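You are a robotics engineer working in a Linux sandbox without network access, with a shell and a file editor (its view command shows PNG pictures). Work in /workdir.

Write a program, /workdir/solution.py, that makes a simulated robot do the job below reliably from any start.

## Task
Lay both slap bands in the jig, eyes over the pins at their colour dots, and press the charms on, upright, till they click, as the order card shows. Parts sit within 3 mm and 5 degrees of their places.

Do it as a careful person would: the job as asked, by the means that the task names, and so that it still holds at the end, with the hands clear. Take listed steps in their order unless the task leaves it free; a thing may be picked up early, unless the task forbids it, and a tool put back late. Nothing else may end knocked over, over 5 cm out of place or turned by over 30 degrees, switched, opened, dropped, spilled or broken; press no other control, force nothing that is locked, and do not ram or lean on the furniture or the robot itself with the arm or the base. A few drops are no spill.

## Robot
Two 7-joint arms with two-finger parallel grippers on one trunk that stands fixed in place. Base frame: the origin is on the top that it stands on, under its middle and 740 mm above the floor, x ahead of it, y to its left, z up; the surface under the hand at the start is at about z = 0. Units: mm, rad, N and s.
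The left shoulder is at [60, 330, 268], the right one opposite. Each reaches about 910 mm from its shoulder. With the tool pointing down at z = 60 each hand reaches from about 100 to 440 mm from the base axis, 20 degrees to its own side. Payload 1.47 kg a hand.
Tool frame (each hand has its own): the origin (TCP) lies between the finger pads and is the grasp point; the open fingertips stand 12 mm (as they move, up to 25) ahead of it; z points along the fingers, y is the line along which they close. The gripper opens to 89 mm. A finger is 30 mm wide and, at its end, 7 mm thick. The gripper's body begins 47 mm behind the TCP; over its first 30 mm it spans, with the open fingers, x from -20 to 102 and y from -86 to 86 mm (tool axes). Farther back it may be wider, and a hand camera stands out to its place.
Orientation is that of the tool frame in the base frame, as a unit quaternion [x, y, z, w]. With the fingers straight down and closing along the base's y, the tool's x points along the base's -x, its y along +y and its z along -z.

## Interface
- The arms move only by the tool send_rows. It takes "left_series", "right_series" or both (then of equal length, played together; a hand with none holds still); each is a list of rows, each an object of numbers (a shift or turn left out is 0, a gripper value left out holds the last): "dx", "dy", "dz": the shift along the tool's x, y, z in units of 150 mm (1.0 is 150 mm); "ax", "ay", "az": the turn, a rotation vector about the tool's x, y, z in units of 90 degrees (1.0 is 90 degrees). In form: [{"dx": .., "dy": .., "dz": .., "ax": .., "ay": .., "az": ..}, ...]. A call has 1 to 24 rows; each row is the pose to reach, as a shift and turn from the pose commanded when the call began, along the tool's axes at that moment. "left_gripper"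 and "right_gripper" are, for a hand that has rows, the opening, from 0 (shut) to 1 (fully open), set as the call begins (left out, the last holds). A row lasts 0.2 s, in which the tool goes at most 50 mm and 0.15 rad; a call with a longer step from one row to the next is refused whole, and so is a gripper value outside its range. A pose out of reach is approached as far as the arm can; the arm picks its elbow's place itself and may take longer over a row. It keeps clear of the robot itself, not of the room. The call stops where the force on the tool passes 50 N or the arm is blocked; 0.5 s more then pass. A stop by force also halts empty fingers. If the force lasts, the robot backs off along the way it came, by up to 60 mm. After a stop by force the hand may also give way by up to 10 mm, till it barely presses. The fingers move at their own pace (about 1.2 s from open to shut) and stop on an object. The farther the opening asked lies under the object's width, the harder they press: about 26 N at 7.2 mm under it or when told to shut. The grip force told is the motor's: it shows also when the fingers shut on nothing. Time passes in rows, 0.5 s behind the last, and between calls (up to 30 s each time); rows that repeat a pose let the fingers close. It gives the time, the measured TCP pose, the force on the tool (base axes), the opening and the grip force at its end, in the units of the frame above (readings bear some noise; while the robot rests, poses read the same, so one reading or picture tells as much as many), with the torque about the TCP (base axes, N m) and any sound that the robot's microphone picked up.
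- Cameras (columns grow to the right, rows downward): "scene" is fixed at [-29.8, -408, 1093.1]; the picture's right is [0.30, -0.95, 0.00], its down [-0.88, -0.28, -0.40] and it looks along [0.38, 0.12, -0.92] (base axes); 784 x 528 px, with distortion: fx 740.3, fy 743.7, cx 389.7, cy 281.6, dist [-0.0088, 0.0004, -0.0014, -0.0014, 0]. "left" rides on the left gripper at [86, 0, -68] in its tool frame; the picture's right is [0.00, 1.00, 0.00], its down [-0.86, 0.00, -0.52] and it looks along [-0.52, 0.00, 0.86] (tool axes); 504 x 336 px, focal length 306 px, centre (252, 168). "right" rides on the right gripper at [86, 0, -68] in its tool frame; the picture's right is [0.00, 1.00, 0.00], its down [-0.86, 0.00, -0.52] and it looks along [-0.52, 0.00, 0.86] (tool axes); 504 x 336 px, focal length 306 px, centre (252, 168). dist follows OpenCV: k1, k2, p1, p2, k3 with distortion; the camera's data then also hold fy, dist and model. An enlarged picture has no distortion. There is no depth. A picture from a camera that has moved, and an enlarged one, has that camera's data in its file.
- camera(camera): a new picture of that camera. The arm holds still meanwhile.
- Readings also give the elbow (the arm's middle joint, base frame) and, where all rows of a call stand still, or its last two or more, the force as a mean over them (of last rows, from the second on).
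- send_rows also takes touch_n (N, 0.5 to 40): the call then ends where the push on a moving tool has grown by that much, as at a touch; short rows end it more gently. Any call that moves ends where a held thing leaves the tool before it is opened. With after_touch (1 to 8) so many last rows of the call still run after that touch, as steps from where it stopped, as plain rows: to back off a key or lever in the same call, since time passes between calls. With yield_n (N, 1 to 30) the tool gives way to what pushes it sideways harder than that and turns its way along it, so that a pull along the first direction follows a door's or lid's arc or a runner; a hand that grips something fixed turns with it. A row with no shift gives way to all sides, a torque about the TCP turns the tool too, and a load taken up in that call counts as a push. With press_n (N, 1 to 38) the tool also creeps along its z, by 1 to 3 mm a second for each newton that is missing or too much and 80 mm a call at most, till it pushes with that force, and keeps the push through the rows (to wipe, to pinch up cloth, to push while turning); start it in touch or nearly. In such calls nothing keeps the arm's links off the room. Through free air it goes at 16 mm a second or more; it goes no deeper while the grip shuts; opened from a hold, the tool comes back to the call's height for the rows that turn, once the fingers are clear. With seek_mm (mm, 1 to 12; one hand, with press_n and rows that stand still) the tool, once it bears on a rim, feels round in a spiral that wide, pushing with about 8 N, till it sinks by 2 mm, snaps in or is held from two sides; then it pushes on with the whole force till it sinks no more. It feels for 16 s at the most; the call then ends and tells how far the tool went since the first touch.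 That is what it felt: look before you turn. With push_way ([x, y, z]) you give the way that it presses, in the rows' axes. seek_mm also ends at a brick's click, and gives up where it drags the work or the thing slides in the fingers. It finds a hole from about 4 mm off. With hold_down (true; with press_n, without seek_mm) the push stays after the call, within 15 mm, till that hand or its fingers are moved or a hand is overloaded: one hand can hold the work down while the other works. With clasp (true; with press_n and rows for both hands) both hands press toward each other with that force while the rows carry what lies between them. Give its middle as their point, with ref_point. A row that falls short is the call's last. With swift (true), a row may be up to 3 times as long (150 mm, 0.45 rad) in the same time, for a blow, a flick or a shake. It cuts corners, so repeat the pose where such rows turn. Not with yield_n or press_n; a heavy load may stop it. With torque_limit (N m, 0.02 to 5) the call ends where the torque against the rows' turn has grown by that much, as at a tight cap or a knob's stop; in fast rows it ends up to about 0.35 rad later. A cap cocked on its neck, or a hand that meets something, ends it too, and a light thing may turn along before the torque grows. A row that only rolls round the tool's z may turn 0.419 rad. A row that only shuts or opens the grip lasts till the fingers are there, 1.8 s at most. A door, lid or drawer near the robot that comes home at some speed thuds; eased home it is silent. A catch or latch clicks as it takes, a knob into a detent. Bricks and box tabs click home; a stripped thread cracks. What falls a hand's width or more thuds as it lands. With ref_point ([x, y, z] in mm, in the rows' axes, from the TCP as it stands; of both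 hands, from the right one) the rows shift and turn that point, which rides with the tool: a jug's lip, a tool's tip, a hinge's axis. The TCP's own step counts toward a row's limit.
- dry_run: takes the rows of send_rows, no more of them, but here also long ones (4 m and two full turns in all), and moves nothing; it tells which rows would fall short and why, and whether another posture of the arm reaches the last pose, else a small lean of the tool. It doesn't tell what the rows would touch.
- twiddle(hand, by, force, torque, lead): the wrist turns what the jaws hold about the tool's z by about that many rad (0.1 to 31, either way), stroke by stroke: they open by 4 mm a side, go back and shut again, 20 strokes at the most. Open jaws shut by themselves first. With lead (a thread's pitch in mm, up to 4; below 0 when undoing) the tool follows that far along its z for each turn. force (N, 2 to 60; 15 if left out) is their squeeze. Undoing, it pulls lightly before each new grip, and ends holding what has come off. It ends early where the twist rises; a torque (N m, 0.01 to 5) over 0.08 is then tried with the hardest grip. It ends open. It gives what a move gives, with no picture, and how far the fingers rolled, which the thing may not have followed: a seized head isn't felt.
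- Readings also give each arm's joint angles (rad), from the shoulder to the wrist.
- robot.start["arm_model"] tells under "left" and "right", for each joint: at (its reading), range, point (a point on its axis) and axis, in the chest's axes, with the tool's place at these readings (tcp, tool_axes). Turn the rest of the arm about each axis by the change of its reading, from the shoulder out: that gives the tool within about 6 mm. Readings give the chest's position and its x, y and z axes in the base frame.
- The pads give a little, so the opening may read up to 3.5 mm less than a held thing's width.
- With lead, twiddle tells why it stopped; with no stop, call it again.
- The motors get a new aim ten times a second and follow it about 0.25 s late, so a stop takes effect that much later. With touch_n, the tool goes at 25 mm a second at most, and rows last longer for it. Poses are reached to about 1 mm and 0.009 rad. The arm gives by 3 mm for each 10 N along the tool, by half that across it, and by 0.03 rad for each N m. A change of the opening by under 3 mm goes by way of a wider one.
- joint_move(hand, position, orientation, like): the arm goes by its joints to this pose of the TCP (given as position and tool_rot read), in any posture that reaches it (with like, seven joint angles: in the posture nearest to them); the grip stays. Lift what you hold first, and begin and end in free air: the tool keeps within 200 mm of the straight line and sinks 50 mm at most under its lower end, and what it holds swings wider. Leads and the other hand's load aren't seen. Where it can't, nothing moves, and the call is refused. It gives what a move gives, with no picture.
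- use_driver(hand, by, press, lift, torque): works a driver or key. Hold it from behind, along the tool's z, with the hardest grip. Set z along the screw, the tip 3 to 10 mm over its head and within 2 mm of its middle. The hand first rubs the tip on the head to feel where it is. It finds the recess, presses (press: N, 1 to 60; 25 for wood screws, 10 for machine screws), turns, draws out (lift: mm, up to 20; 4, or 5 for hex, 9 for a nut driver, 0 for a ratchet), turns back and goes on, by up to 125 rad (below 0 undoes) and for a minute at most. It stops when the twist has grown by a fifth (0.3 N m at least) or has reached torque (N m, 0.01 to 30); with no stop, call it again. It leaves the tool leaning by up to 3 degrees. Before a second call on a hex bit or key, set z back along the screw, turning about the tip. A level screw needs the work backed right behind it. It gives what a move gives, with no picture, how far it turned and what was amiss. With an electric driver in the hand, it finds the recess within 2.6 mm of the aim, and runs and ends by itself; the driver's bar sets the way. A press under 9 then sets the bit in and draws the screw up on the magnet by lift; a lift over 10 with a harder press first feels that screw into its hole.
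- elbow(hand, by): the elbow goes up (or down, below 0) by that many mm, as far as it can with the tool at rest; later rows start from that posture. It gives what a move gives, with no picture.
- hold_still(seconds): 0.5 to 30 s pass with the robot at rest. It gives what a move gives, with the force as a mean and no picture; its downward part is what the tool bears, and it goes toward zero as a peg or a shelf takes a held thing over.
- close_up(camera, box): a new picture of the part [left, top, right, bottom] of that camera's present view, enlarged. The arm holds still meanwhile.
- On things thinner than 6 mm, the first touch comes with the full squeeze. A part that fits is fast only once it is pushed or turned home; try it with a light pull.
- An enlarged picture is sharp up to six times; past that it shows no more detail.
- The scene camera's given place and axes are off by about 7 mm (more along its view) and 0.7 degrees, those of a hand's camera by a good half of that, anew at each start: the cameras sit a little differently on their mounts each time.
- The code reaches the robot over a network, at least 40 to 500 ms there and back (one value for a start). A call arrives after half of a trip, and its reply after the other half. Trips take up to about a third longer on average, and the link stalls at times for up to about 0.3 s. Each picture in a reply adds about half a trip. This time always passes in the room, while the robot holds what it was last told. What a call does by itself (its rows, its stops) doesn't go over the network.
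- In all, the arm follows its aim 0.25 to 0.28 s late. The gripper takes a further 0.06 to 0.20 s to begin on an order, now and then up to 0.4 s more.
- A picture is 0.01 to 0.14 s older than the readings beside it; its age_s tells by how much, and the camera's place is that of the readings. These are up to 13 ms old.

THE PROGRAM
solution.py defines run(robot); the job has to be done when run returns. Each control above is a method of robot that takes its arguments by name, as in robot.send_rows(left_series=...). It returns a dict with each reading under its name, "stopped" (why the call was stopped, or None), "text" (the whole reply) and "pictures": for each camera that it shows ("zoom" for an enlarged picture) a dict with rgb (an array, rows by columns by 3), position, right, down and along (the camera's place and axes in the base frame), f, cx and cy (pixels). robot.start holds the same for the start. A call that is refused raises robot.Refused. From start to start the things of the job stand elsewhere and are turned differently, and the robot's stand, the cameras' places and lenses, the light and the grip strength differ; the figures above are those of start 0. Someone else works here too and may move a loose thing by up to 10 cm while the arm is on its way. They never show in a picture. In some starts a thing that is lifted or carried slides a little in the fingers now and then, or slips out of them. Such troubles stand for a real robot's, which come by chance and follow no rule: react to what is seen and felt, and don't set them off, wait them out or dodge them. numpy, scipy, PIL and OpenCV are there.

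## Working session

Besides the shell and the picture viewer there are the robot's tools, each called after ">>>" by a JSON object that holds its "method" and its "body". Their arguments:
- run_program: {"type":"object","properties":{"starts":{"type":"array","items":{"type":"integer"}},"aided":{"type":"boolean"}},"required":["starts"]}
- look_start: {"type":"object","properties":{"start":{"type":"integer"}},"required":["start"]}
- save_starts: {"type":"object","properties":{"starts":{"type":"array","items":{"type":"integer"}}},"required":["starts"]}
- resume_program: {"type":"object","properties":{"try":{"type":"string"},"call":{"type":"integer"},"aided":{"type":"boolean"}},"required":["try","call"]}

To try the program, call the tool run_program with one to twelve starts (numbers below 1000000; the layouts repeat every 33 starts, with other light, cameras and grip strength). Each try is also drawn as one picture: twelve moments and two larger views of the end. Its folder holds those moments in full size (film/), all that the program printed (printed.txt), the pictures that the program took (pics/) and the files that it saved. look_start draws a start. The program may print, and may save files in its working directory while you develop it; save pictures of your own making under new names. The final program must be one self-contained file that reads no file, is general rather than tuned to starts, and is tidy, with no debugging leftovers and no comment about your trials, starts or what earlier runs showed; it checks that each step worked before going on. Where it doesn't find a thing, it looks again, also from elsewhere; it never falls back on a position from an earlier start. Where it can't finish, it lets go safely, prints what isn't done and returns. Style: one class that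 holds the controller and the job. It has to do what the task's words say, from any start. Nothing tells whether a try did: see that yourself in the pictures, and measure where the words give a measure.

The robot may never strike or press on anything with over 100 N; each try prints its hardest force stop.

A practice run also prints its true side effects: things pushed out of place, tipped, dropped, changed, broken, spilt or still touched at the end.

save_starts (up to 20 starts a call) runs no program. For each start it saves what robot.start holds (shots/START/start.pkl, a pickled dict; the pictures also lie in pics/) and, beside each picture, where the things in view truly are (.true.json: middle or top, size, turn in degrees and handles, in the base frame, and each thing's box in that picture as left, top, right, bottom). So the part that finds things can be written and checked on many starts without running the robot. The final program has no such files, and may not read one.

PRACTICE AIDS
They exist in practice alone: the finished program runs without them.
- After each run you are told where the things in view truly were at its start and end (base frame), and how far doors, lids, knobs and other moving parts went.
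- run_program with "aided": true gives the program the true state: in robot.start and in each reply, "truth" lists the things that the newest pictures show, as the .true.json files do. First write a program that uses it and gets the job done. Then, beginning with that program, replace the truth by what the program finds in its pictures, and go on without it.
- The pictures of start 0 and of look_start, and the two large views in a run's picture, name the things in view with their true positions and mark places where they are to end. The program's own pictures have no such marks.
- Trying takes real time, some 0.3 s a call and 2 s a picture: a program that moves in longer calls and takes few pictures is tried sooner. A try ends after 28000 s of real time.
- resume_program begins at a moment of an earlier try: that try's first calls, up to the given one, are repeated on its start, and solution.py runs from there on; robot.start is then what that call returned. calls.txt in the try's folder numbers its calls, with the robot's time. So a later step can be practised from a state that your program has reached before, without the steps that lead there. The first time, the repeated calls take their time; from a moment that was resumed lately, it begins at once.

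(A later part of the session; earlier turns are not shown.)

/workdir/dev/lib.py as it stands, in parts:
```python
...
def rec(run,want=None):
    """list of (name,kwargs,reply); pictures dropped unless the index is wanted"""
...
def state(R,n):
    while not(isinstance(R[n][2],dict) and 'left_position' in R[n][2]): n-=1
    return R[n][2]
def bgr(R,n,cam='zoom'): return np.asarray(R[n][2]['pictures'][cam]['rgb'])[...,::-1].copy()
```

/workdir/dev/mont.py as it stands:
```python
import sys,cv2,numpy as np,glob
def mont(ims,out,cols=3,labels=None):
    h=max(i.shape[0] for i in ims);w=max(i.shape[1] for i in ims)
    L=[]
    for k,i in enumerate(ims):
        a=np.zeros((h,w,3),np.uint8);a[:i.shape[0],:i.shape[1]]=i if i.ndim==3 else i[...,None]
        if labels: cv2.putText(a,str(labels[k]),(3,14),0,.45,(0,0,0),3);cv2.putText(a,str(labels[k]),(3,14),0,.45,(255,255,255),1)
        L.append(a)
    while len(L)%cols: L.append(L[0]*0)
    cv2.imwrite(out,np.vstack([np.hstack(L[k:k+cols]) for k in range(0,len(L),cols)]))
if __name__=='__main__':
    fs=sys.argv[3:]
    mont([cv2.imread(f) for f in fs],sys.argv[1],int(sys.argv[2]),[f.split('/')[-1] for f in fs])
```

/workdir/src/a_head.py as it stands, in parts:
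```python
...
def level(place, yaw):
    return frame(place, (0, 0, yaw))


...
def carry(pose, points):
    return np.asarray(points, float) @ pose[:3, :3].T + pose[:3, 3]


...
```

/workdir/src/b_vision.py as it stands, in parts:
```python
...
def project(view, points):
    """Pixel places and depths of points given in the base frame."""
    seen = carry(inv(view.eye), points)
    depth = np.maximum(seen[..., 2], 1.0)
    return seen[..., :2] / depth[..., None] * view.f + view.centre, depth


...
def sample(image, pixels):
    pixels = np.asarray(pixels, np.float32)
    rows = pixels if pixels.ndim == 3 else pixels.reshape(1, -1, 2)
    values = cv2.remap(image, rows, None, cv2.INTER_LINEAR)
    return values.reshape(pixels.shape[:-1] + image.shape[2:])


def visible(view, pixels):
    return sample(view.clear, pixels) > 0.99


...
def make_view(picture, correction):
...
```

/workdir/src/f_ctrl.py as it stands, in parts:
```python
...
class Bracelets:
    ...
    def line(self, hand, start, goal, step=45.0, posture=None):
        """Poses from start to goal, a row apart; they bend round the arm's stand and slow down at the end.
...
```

View /workdir/v/a.png

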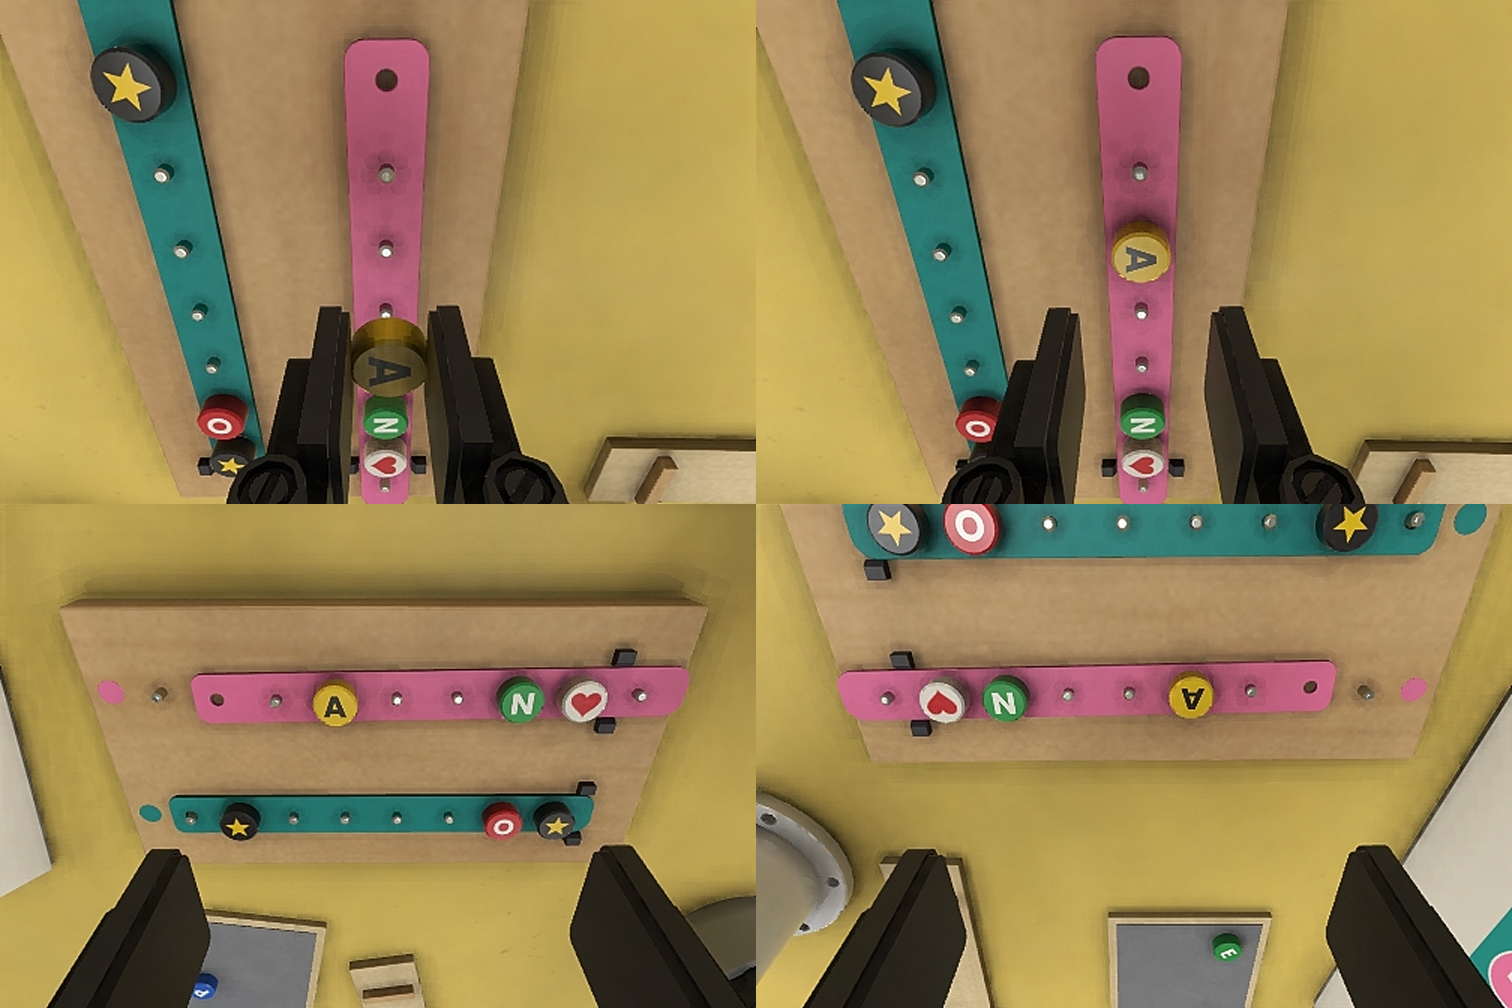

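```bash
cd /workdir/runs; sed -n '58,91p' 016_start1/log.txt | cut -c1-175; sed -n '120,158p' 016_start9/log.txt | cut -c1-175 | grep -v "pic "
```

```text
   fit calibrate JIG 278.0 -132.4 19.5 y-173.07 t0.0 d[ 0.6  0.5 -0.5] s0.91 [0.8, 0.9, 0.9, 1.0, 0.9, 0.9, 0.9] seat -2.4 -0.7 -0.5 y0.32 t0.3
#69 t111.2 find_band/look_down_on L9 [199.6, 147.0, 247.7] F[-0.2, 0.1, -1.3] w88.7 {'gripper': 1.0} 
#70 pic find_band/look_down_on left [0, 0, 504, 336]
   find_band 214.3 153.3 19.6 y-69.19 t2.9 cpu0.9
#72 t116.0 hover/travel L14 [213.7, 153.2, 120.4] F[-0.2, 1.0, 0.3] w41.5 {'gripper': 0.47} 
#73 pic <module>/lay_band left [0, 0, 504, 336]
   fit lay_band BAND 213.6 153.0 20.1 y-69.24 t2.8 d[ 0.1 -0.7  0.5] s0.86 [1.0, 0.7, 1.0, 1.0, 1.0, 1.0, 0.7, 0.6, 0.0]
#74 t118.2 lay_band/take L4 [213.4, 152.4, 55.3] F[0.1, -0.8, -0.3] w41.5 {'gripper': 0.47} 
#75 t120.2 lay_band/take L6 [212.0, 152.4, 40.3] F[-0.2, 0.4, 0.4] w41.5 {'touch_n': 5.0} 
#76 t122.3 take/grip L1 [212.0, 152.5, 40.3] F[0.7, 0.6, 0.2] w25.1 {'gripper': 0.19} 
#78 t126.7 seat_band/travel L16 [229.2, -138.8, 112.4] F[0.1, 0.5, -0.5] w25.1  
#79 pic lay_band/seat_band left [0, 0, 504, 336]
   fit seat_band BAND 226.8 -137.6 92.6 y-172.78 t1.4 d[ 2.3 -1.2  0.2] s0.96 [1.0, 0.0, 0.0, 1.0, 1.0, 1.0, 1.0, 0.8, 0.0]
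   fit seat_band BAND 226.8 -137.6 92.6 y-172.78 t1.4 d[ 8.3 -1.2  0.2] s0.95 [1.0, 0.0, 0.0, 1.0, 1.0, 1.0, 0.9, 0.8, 0.0]
   fit seat_band BAND 226.8 -137.6 92.6 y-172.78 t1.4 d[-3.7 -1.2  0.2] s0.96 [1.0, 0.0, 0.0, 1.0, 1.0, 1.0, 1.0, 0.8, 0.0]
   fit seat_band BAND 254.5 -134.1 92.8 y-172.78 t1.3 d[-13.6  -1.2   0.3] s0.97 [1.0, 0.0, 0.0, 0.0, 1.0, 1.0, 1.0, 1.0, 0.8]
   fit seat_band BAND 226.8 -137.6 92.6 y-172.78 t1.3 d[-9.7 -1.2  0.2] s0.96 [1.0, 0.0, 0.0, 1.0, 1.0, 1.0, 1.0, 0.8, 0.0]
   fit follow_jig JIG 278.0 -131.7 20.3 y-173.12 t0.1 d[-0.1 -0.8  0.3] s0.96 [0.9, 0.0, 0.0, 1.0, 0.0, 0.0, 1.0]
#81 t129.5 seat_band/travel L5 [256.6, -169.8, 57.1] F[-0.8, -0.1, -0.6] w25.1  
#82 t130.8 seat_band/settle L2 [257.1, -171.5, 56.0] F[-0.6, -0.8, -1.2] w25.1  
#83 t133.4 lay_band/seat_band L9 [257.5, -171.5, 45.5] F[1.5, -0.6, 1.7] w25.1 {'touch_n': 3.0} 
#84 t134.8 let_go/grip L1 [257.2, -171.2, 44.6] F[0.7, -0.6, 0.7] w42.0 {'gripper': 0.47} 
#85 t136.5 lay_band/let_go L4 [258.3, -171.5, 65.0] F[-0.6, -0.5, -0.6] w42.0  
#87 t140.6 check_band/look_down_on L15 [282.6, -167.9, 156.4] F[-0.1, 1.1, 0.1] w88.8 {'gripper': 1.0} 
#88 pic check_band/look_down_on left [0, 0, 504, 336]
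   fit follow_jig JIG 277.7 -132.4 20.3 y-173.07 t0.0 d[0.4 0.7 0.3] s0.79 [0.3, 0.7, 0.9, 0.9, 0.9, 0.7, 1.0]
   fit laid_band BAND 282.4 -168.5 22.9 y-173.32 t0.0 d[-0.3  0.3 -0.1] s0.70 [0.7, 0.0, 0.3, 0.9, 1.0, 1.0, 0.8, 0.8, 0.7]
#90 t146.4 check_band/look_down_on L20 [280.7, -167.8, 155.5] F[-0.3, 0.0, -0.3] w88.8 {'gripper': 1.0} 
#91 t147.8 check_band/look_down_on L3 [280.8, -167.4, 155.8] F[0.0, -0.2, -0.3] w88.8 {'gripper': 1.0} 
#92 pic check_band/look_down_on left [0, 0, 504, 336]
   fit follow_jig JIG 277.9 -131.9 20.3 y-173.07 t0.0 d[-0.3 -0.5  0.3] s0.85 [0.8, 1.0, 1.0, 0.6, 0.8, 1.0, 0.0]
   fit laid_band BAND 282.9 -169.0 22.9 y-173.31 t0.0 d[-0.4  1.4 -0.1] s0.48 [0.8, 0.0, 0.2, 0.6, 0.6, 0.5, 0.6, 0.6, 0.6]
   check_band True cpu0.3
#94 t153.4 park/take_posture L17 [297.1, 497.8, 222.5] F[-0.5, 0.0, -0.8] w88.8  
#123 t171.8 seat_band/travel R5 [300.4, -198.5, 114.6] F[-0.3, 0.2, -0.7] w25.2  
   fit seat_band BAND 300.2 -199.1 93.4 y-89.42 t1.7 d[-0. -0.  0.] s0.97 [1.0, 0.0, 0.0, 1.0, 1.0, 1.0, 1.0, 0.9, 0.0]
   fit seat_band BAND 300.2 -199.1 93.4 y-89.41 t1.7 d[ 6. -0. -0.] s0.97 [1.0, 0.0, 0.0, 1.0, 1.0, 1.0, 1.0, 0.9, 0.0]
   fit seat_band BAND 300.2 -199.1 93.4 y-89.42 t1.7 d[-6. -0.  0.] s0.97 [1.0, 0.0, 0.0, 1.0, 1.0, 1.0, 1.0, 0.9, 0.0]
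   fit seat_band BAND 299.9 -177.6 93.4 y-89.46 t0.3 d[-9.5 -0.   0.2] s0.27 [1.0, 0.0, 0.0, 0.5, 0.2, 0.1, 0.0, 0.1, 0.1]
   fit seat_band BAND 300.2 -199.1 93.4 y-89.42 t1.8 d[-12.   -0.    0.1] s0.97 [1.0, 0.0, 0.0, 1.0, 1.0, 1.0, 1.0, 0.9, 0.0]
   fit follow_jig JIG 301.3 -149.4 19.8 y-89.36 t0.0 d[ 0.3  0.1 -0.2] s0.84 [0.7, 1.0, 0.0, 0.8, 0.0, 0.0, 1.0]
#126 t174.1 seat_band/travel R5 [265.2, -147.3, 57.0] F[0.1, 0.7, -1.1] w25.2  
#127 t175.1 seat_band/settle R2 [265.0, -147.5, 56.5] F[-0.5, -0.1, -0.1] w25.2  
#128 t176.7 lay_band/seat_band R9 [265.6, -148.0, 51.6] F[-0.4, -1.1, 0.4] w25.2 {'touch_n': 3.0} ["stopped in row 5 (right hand): the force on the tool changed by as much as 
#130 t178.5 seat_band/travel R5 [299.6, -199.7, 114.4] F[-0.3, 0.6, 0.2] w25.2  
   fit seat_band BAND 299.8 -200.6 93.3 y-89.12 t0.6 d[ 0.1 -0.   0.1] s0.98 [1.0, 0.0, 0.0, 1.0, 1.0, 1.0, 1.0, 0.9, 0.0]
   fit seat_band BAND 299.8 -200.6 93.3 y-89.12 t0.6 d[ 6. -0.  0.] s0.99 [1.0, 0.0, 0.0, 1.0, 1.0, 1.0, 1.0, 1.0, 0.0]
   fit seat_band BAND 299.8 -200.6 93.3 y-89.12 t0.7 d[-5.9 -0.   0.1] s0.99 [1.0, 0.0, 0.0, 1.0, 1.0, 1.0, 1.0, 1.0, 0.0]
   fit seat_band BAND 299.6 -179.3 93.6 y-89.29 t0.4 d[-9.3  0.1  0.3] s0.23 [1.0, 0.0, 0.0, 0.0, 0.1, 0.0, 0.1, 0.1, 0.1]
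   fit seat_band BAND 299.8 -200.6 93.2 y-89.10 t0.6 d[-11.9  -0.   -0. ] s0.98 [0.9, 0.0, 0.0, 0.9, 1.0, 1.0, 1.0, 1.0, 0.0]
   fit follow_jig JIG 301.3 -149.8 19.7 y-89.40 t0.0 d[ 0.4 -0.  -0.3] s0.89 [0.7, 1.0, 0.0, 0.9, 0.0, 1.0, 1.0]
#133 t180.6 seat_band/travel R5 [263.7, -148.4, 55.0] F[0.6, 0.0, 0.0] w25.2  
#134 t181.7 seat_band/settle R2 [264.5, -146.9, 56.5] F[-0.6, -0.6, 0.0] w25.2  
#135 t183.3 lay_band/seat_band R9 [266.1, -147.4, 51.9] F[0.0, -0.2, 0.9] w25.2 {'touch_n': 3.0} ["stopped in row 5 (right hand): the force on the tool changed by as much as w
#136 t191.0 lay_band/seat_band R2 [268.0, -149.7, 46.5] F[-0.6, -0.6, 0.0] w25.2 {'press_n': 4.0, 'seek_mm': 3.0} ['the right tool went since the first touch: [1.7, -2.0, -4.5
#137 t192.2 let_go/grip R1 [267.8, -148.7, 46.5] F[1.1, 0.4, -0.3] w41.9 {'gripper': 0.47} 
#138 t193.7 lay_band/let_go R4 [267.9, -149.4, 66.8] F[0.0, -0.7, -1.2] w41.9  
#140 t197.3 look_down_on/take_posture R14 [297.6, -496.2, 220.2] F[0.1, -0.3, 0.7] w41.9  
#141 t201.6 JOINT check_band/look_down_on/take_posture right like[-0.6, -0.3, -0.0, 2.4, 0.0, 0.9, 0.7] got[-0.6, -0.6, -0.0, 2.6, -0.0, 1.2, 0.7] 
#143 t204.6 check_band/look_down_on R11 [268.6, -149.4, 155.6] F[0.0, 0.0, -0.7] w88.8 {'gripper': 1.0} 
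   fit follow_jig JIG 302.3 -150.7 19.9 y-89.24 t0.0 d[ 0.9  1.  -0.1] s0.79 [0.5, 0.8, 0.9, 0.0, 0.8, 0.6, 1.0]
   fit laid_band BAND 267.4 -151.2 23.2 y-88.31 t0.1 d[0.  1.1 0.2] s0.72 [0.9, 0.5, 0.7, 0.8, 0.8, 1.0, 0.8, 0.6, 0.4]
#146 t209.7 check_band/look_down_on R20 [264.6, -151.3, 157.4] F[0.3, 0.0, 0.2] w88.8 {'gripper': 1.0} 
#147 t210.9 check_band/look_down_on R3 [264.6, -151.3, 157.1] F[0.2, -0.4, -0.4] w88.8 {'gripper': 1.0} 
   fit follow_jig JIG 301.8 -151.1 19.4 y-89.28 t0.1 d[ 0.4 -0.5 -0.6] s0.71 [0.5, 1.0, 0.9, 0.6, 0.6, 0.3, 0.9]
   fit laid_band BAND 269.1 -151.4 23.1 y-87.29 t0.1 d[-0.1  3.3  0.1] s0.65 [0.9, 0.2, 0.7, 0.6, 0.7, 0.8, 1.0, 0.7, 0.3]
   fit check_band BAND 268.2 -150.9 25.2 y-87.78 t1.5 d[-0.6  2.5  2.2] s0.87 [1.0, 0.3, 0.9, 0.9, 1.0, 0.9, 0.9, 1.0, 1.0]
   check_band False cpu0.4
#150 t214.4 hover/travel R12 [268.3, -150.2, 118.8] F[0.5, -0.5, 0.7] w41.6 {'gripper': 0.47} 
```

```bash
cd /workdir; sed -n '305,322p' runs/016_start14/log.txt | cut -c1-150; cat > /tmp/a.py <<'E'
exec(open('/workdir/dev/lib.py').read())
R=rec('016_start14',{264,271})
for i,e in enumerate(R):
    if e[0]=='joint_move':
        st=state(R,i-1);h=e[1]['hand']
        print(i,h,np.round(e[1]['like'],2),'from',np.round(st[h+'_joint angles'],2), 'REFUSED' if isinstance(e[2],str) else np.round(e[2][h+'_joint angles'],2), '' if isinstance(e[2],str) else round(e[2]['time']-st['time'],1))
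print(R[0][2]['arm_model']['right']['range'])
print([ (i,R[i][0]) for i in range(268,274)])
ims=[bgr(R,n) for n in (264,271)]
cv2.imwrite('v/a.png',np.hstack(ims))
E
python3 /tmp/a.py
```

```text
#269 t295.6 recover/rise R3 [473.3, -536.3, 101.4] F[-0.3, -0.7, 0.0] w31.7  
#271 t297.5 look_down_on/take_posture R6 [299.5, -495.3, 219.8] F[-0.1, -0.8, -0.1] w31.7  
#272 t299.3 JOINT search/look_down_on/take_posture right like[-0.6, -0.3, -0.0, 2.4, 0.0, 0.9, -1.7] got[-0.6, -0.6, -0.0, 2.6, -0.0, 1.2, -1.7] 
#274 t301.2 search/look_down_on R6 [466.7, -545.9, 259.8] F[0.1, -0.1, 0.2] w88.6 {'gripper': 1.0} 
#275 pic search/look_down_on right [0, 0, 504, 336]
#276 pic search/scan right [149, 48, 242, 110]
   charm 0 444.5 -459.9 9.1 y-75.69 t0.0 s0.982 rim0.95 k1.023 [ 0.03 -0.01]
#277 pic search/scan right [94, 63, 186, 124]
#278 pic search/scan right [140, 144, 226, 201]
#279 pic search/scan right [192, 207, 276, 263]
   charm 2 383.2 -598.4 19.0 y-159.23 t0.0 s0.979 rim0.99 k1.001 [-0.35 -0.09]
   plan_charm d0 right p0 cost0.0 RELAY 444.5 -460.2 28.4 y0.00 t0.0 > 324.0 -94.0 28.6 y41.79 t0.0 cpu0.1
#281 t306.2 hover/travel R11 [445.4, -461.8, 100.6] F[0.4, -0.8, 0.8] w32.3 {'gripper': 0.36} 
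#282 pic bring_charm/measure_charm right [167, 98, 335, 210]
   charm 0 444.9 -460.7 9.3 y-75.75 t0.0 s0.980 rim0.97 k1.026 [0.05 0.02]
   plan_charm d0 right p0 cost0.0 RELAY 445.2 -460.7 28.4 y0.00 t0.0 > 324.0 -94.0 28.3 y41.79 t0.0 cpu0.1
#283 t308.2 bring_charm/take R3 [445.5, -460.4, 39.8] F[0.3, -0.3, 0.1] w32.3 {'gripper': 0.36} 
#284 t310.0 bring_charm/take R6 [445.0, -460.2, 30.6] F[0.2, -0.8, 0.2] w32.3 {'touch_n': 5.0} 
39 right [-0.61 -0.3  -0.    2.4   0.    0.9   2.03] from [-2.07 -1.44  0.92  2.52  0.95  1.83  1.98] [-0.63 -0.63  0.02  2.62  0.01  1.15  2.02] 2.5
121 right [-0.01 -0.3  -0.5   2.4   2.95 -0.9  -0.02] from [ 0.37 -0.91 -0.78  2.57 -0.61  1.37 -1.53] [ 0.17 -0.12 -0.72  2.16  3.05 -1.07 -0.15] 5.2
156 right [-0.61 -0.3  -0.    2.4   0.    0.9   1.94] from [ 1.19 -0.89 -1.16  2.25  2.34 -1.41 -1.71] [-0.64 -0.64  0.02  2.62  0.02  1.15  1.92] 5.0
272 right [-0.61 -0.3  -0.    2.4   0.    0.9  -1.68] from [ 0.31 -0.88 -0.74  2.58 -0.57  1.33 -1.22] [-0.6  -0.63 -0.01  2.62 -0.01  1.15 -1.67] 1.8
294 right [-0.01 -0.3  -0.5   2.4   2.95 -0.9   1.58] from [-0.65 -0.63  0.04  2.62  0.02  1.15 -0.02] [ 0.13 -0.11 -0.68  2.16  3.06 -1.07  1.43] 4.3
306 right [-0.01 -0.3  -0.5   2.4   2.95 -0.9  -2.78] from [ 1.08 -0.69 -1.2   2.23  2.48 -1.28  2.2 ] [ 0.17 -0.11 -0.72  2.16  3.05 -1.07 -2.91] 6.5
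326 right [-0.01 -0.3  -0.5   2.4   2.95 -0.9  -2.21] from [ 0.95 -0.47 -1.23  2.19  2.66 -1.17 -2.46] [ 0.17 -0.11 -0.72  2.16  3.05 -1.07 -2.35] 1.6
332 right [-0.61 -0.3  -0.    2.4   0.    0.9   0.49] from [ 0.17 -0.12 -0.73  2.16  3.06 -1.07 -2.36] [-0.63 -0.63  0.01  2.62  0.01  1.15  0.48] 7.0
347 right [-0.01 -0.3  -0.5   2.4   2.95 -0.9  -2.46] from [-0.81 -0.64  0.17  2.62  0.11  1.16 -0.11] [ 0.14 -0.11 -0.7   2.16  3.06 -1.07 -2.61] 4.8
370 right [-1.21 -0.3   0.5   2.4  -2.95 -0.9   2.12] from [ 1.19 -0.9  -1.15  2.27  2.33 -1.42 -1.56] [-1.44 -0.12  0.76  2.16 -3.04 -1.07  2.25] 8.0
389 right [-0.01 -0.3  -0.5   2.4   2.95 -0.9  -2.8 ] from [-1.9  -0.23  1.12  2.17 -2.91 -1.09  2.7 ] [ 0.12 -0.11 -0.67  2.16  3.06 -1.07 -2.95] 8.9
416 right [-1.21 -0.3   0.5   2.4  -2.95 -0.9   0.12] from [ 1.01 -0.53 -1.24  2.19  2.61 -1.2  -1.99] REFUSED 
419 right [-1.21 -0.3   0.5   2.4  -2.95 -0.9   0.06] from [ 0.97 -0.54 -1.19  2.22  2.6  -1.19 -1.97] [-1.26 -0.11  0.6   2.16 -3.07 -1.07  0.22] 8.4
438 right [-0.01 -0.3  -0.5   2.4   2.95 -0.9  -2.81] from [-2.42 -0.9   1.16  2.26 -2.33 -1.43  1.95] REFUSED 
441 right [-0.01 -0.3  -0.5   2.4   2.95 -0.9  -2.81] from [-2.42 -0.9   1.16  2.26 -2.33 -1.42  1.95] REFUSED 
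444 right [-0.01 -0.3  -0.5   2.4   2.95 -0.9  -2.81] from [-2.42 -0.9   1.16  2.26 -2.33 -1.42  1.95] [ 0.24 -0.11 -0.79  2.15  3.05 -1.08 -2.94] 10.2
451 right [-0.61 -0.3  -0.    2.4   0.    0.9  -0.4 ] from [ 0.96 -0.47 -1.23  2.19  2.66 -1.17 -2.46] [-0.57 -0.64 -0.04  2.62 -0.02  1.15 -0.37] 4.1
[[-3.05433, 3.05433], [-2.02458, 2.05949], [-3.05433, 3.05433], [-0.05236, 3.15905], [-3.05433, 3.05433], [-1.65806, 3.10669], [-3.05433, 3.05433]]
[(268, 'send_rows'), (269, 'send_rows'), (270, 'dry_run'), (271, 'send_rows'), (272, 'joint_move'), (273, 'dry_run')]Traceback (most recent call last):
  File "/tmp/a.py", line 9, in <module>
    ims=[bgr(R,n) for n in (264,271)]
         ~~~^^^^^
  File "<string>", line 39, in bgr
KeyError: 'pictures'
```

```bash
cd /workdir; grep -n "pic .*survey" runs/016_start19/log.txt | sed -n '7,16p' | cut -c1-60; cat > /tmp/a.py <<'E'
exec(open('/workdir/dev/lib.py').read())
import re
L=open('runs/016_start19/log.txt').read()
ns=[int(x) for x in re.findall(r'#(\d+) pic next_charm/survey',L)]
print(ns)
R=rec('016_start19',set(ns))
out=[]
for B in (level((236,296,16),rad(-85)),level((200,-369,16),rad(-101))):
    P=np.dstack(np.meshgrid(np.arange(-130,130,.25),np.arange(50,-50,-.25))+(np.zeros((400,1040)),))
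    best=[]
    for n in ns:
        v=make_view(R[n][2]['pictures']['zoom'],np.eye(4))
        px,_=project(v,carry(B,P))
        ok=visible(v,px).mean()
        best.append((ok-0.0005*norm(v.eye[:2,3]-B[:2,3]),n,sample(v.rgb,px)))
    im=max(best,key=lambda e:e[0])[2][...,::-1].astype(np.uint8).copy()
    for x in range(-120,121,10): cv2.line(im,(int((x+130)*4),0),(int((x+130)*4),20 if x%50 else 40),(0,0,255))
    for y in (-12.5,12.5): cv2.line(im,(0,int((50-y)*4)),(1040,int((50-y)*4)),(255,0,0))
    out.append(im)
cv2.imwrite('v/a.png',np.vstack(out))
E
python3 /tmp/a.py
```

```text
185:#174 pic next_charm/survey left [0, 0, 504, 336]
186:#175 pic survey/scan left [334, 0, 418, 56]
187:#176 pic survey/scan left [287, 0, 371, 56]
188:#177 pic survey/scan left [116, 0, 200, 56]
189:#178 pic survey/scan left [182, 0, 266, 56]
190:#179 pic next_charm/survey right [0, 0, 504, 336]
191:#180 pic survey/scan right [420, 9, 504, 65]
192:#181 pic survey/scan right [145, 81, 229, 137]
193:#182 pic survey/scan right [180, 0, 264, 56]
195:#183 pic survey/scan right [165, 28, 249, 84]
[174, 179, 192, 199, 220, 230, 247, 251]
```

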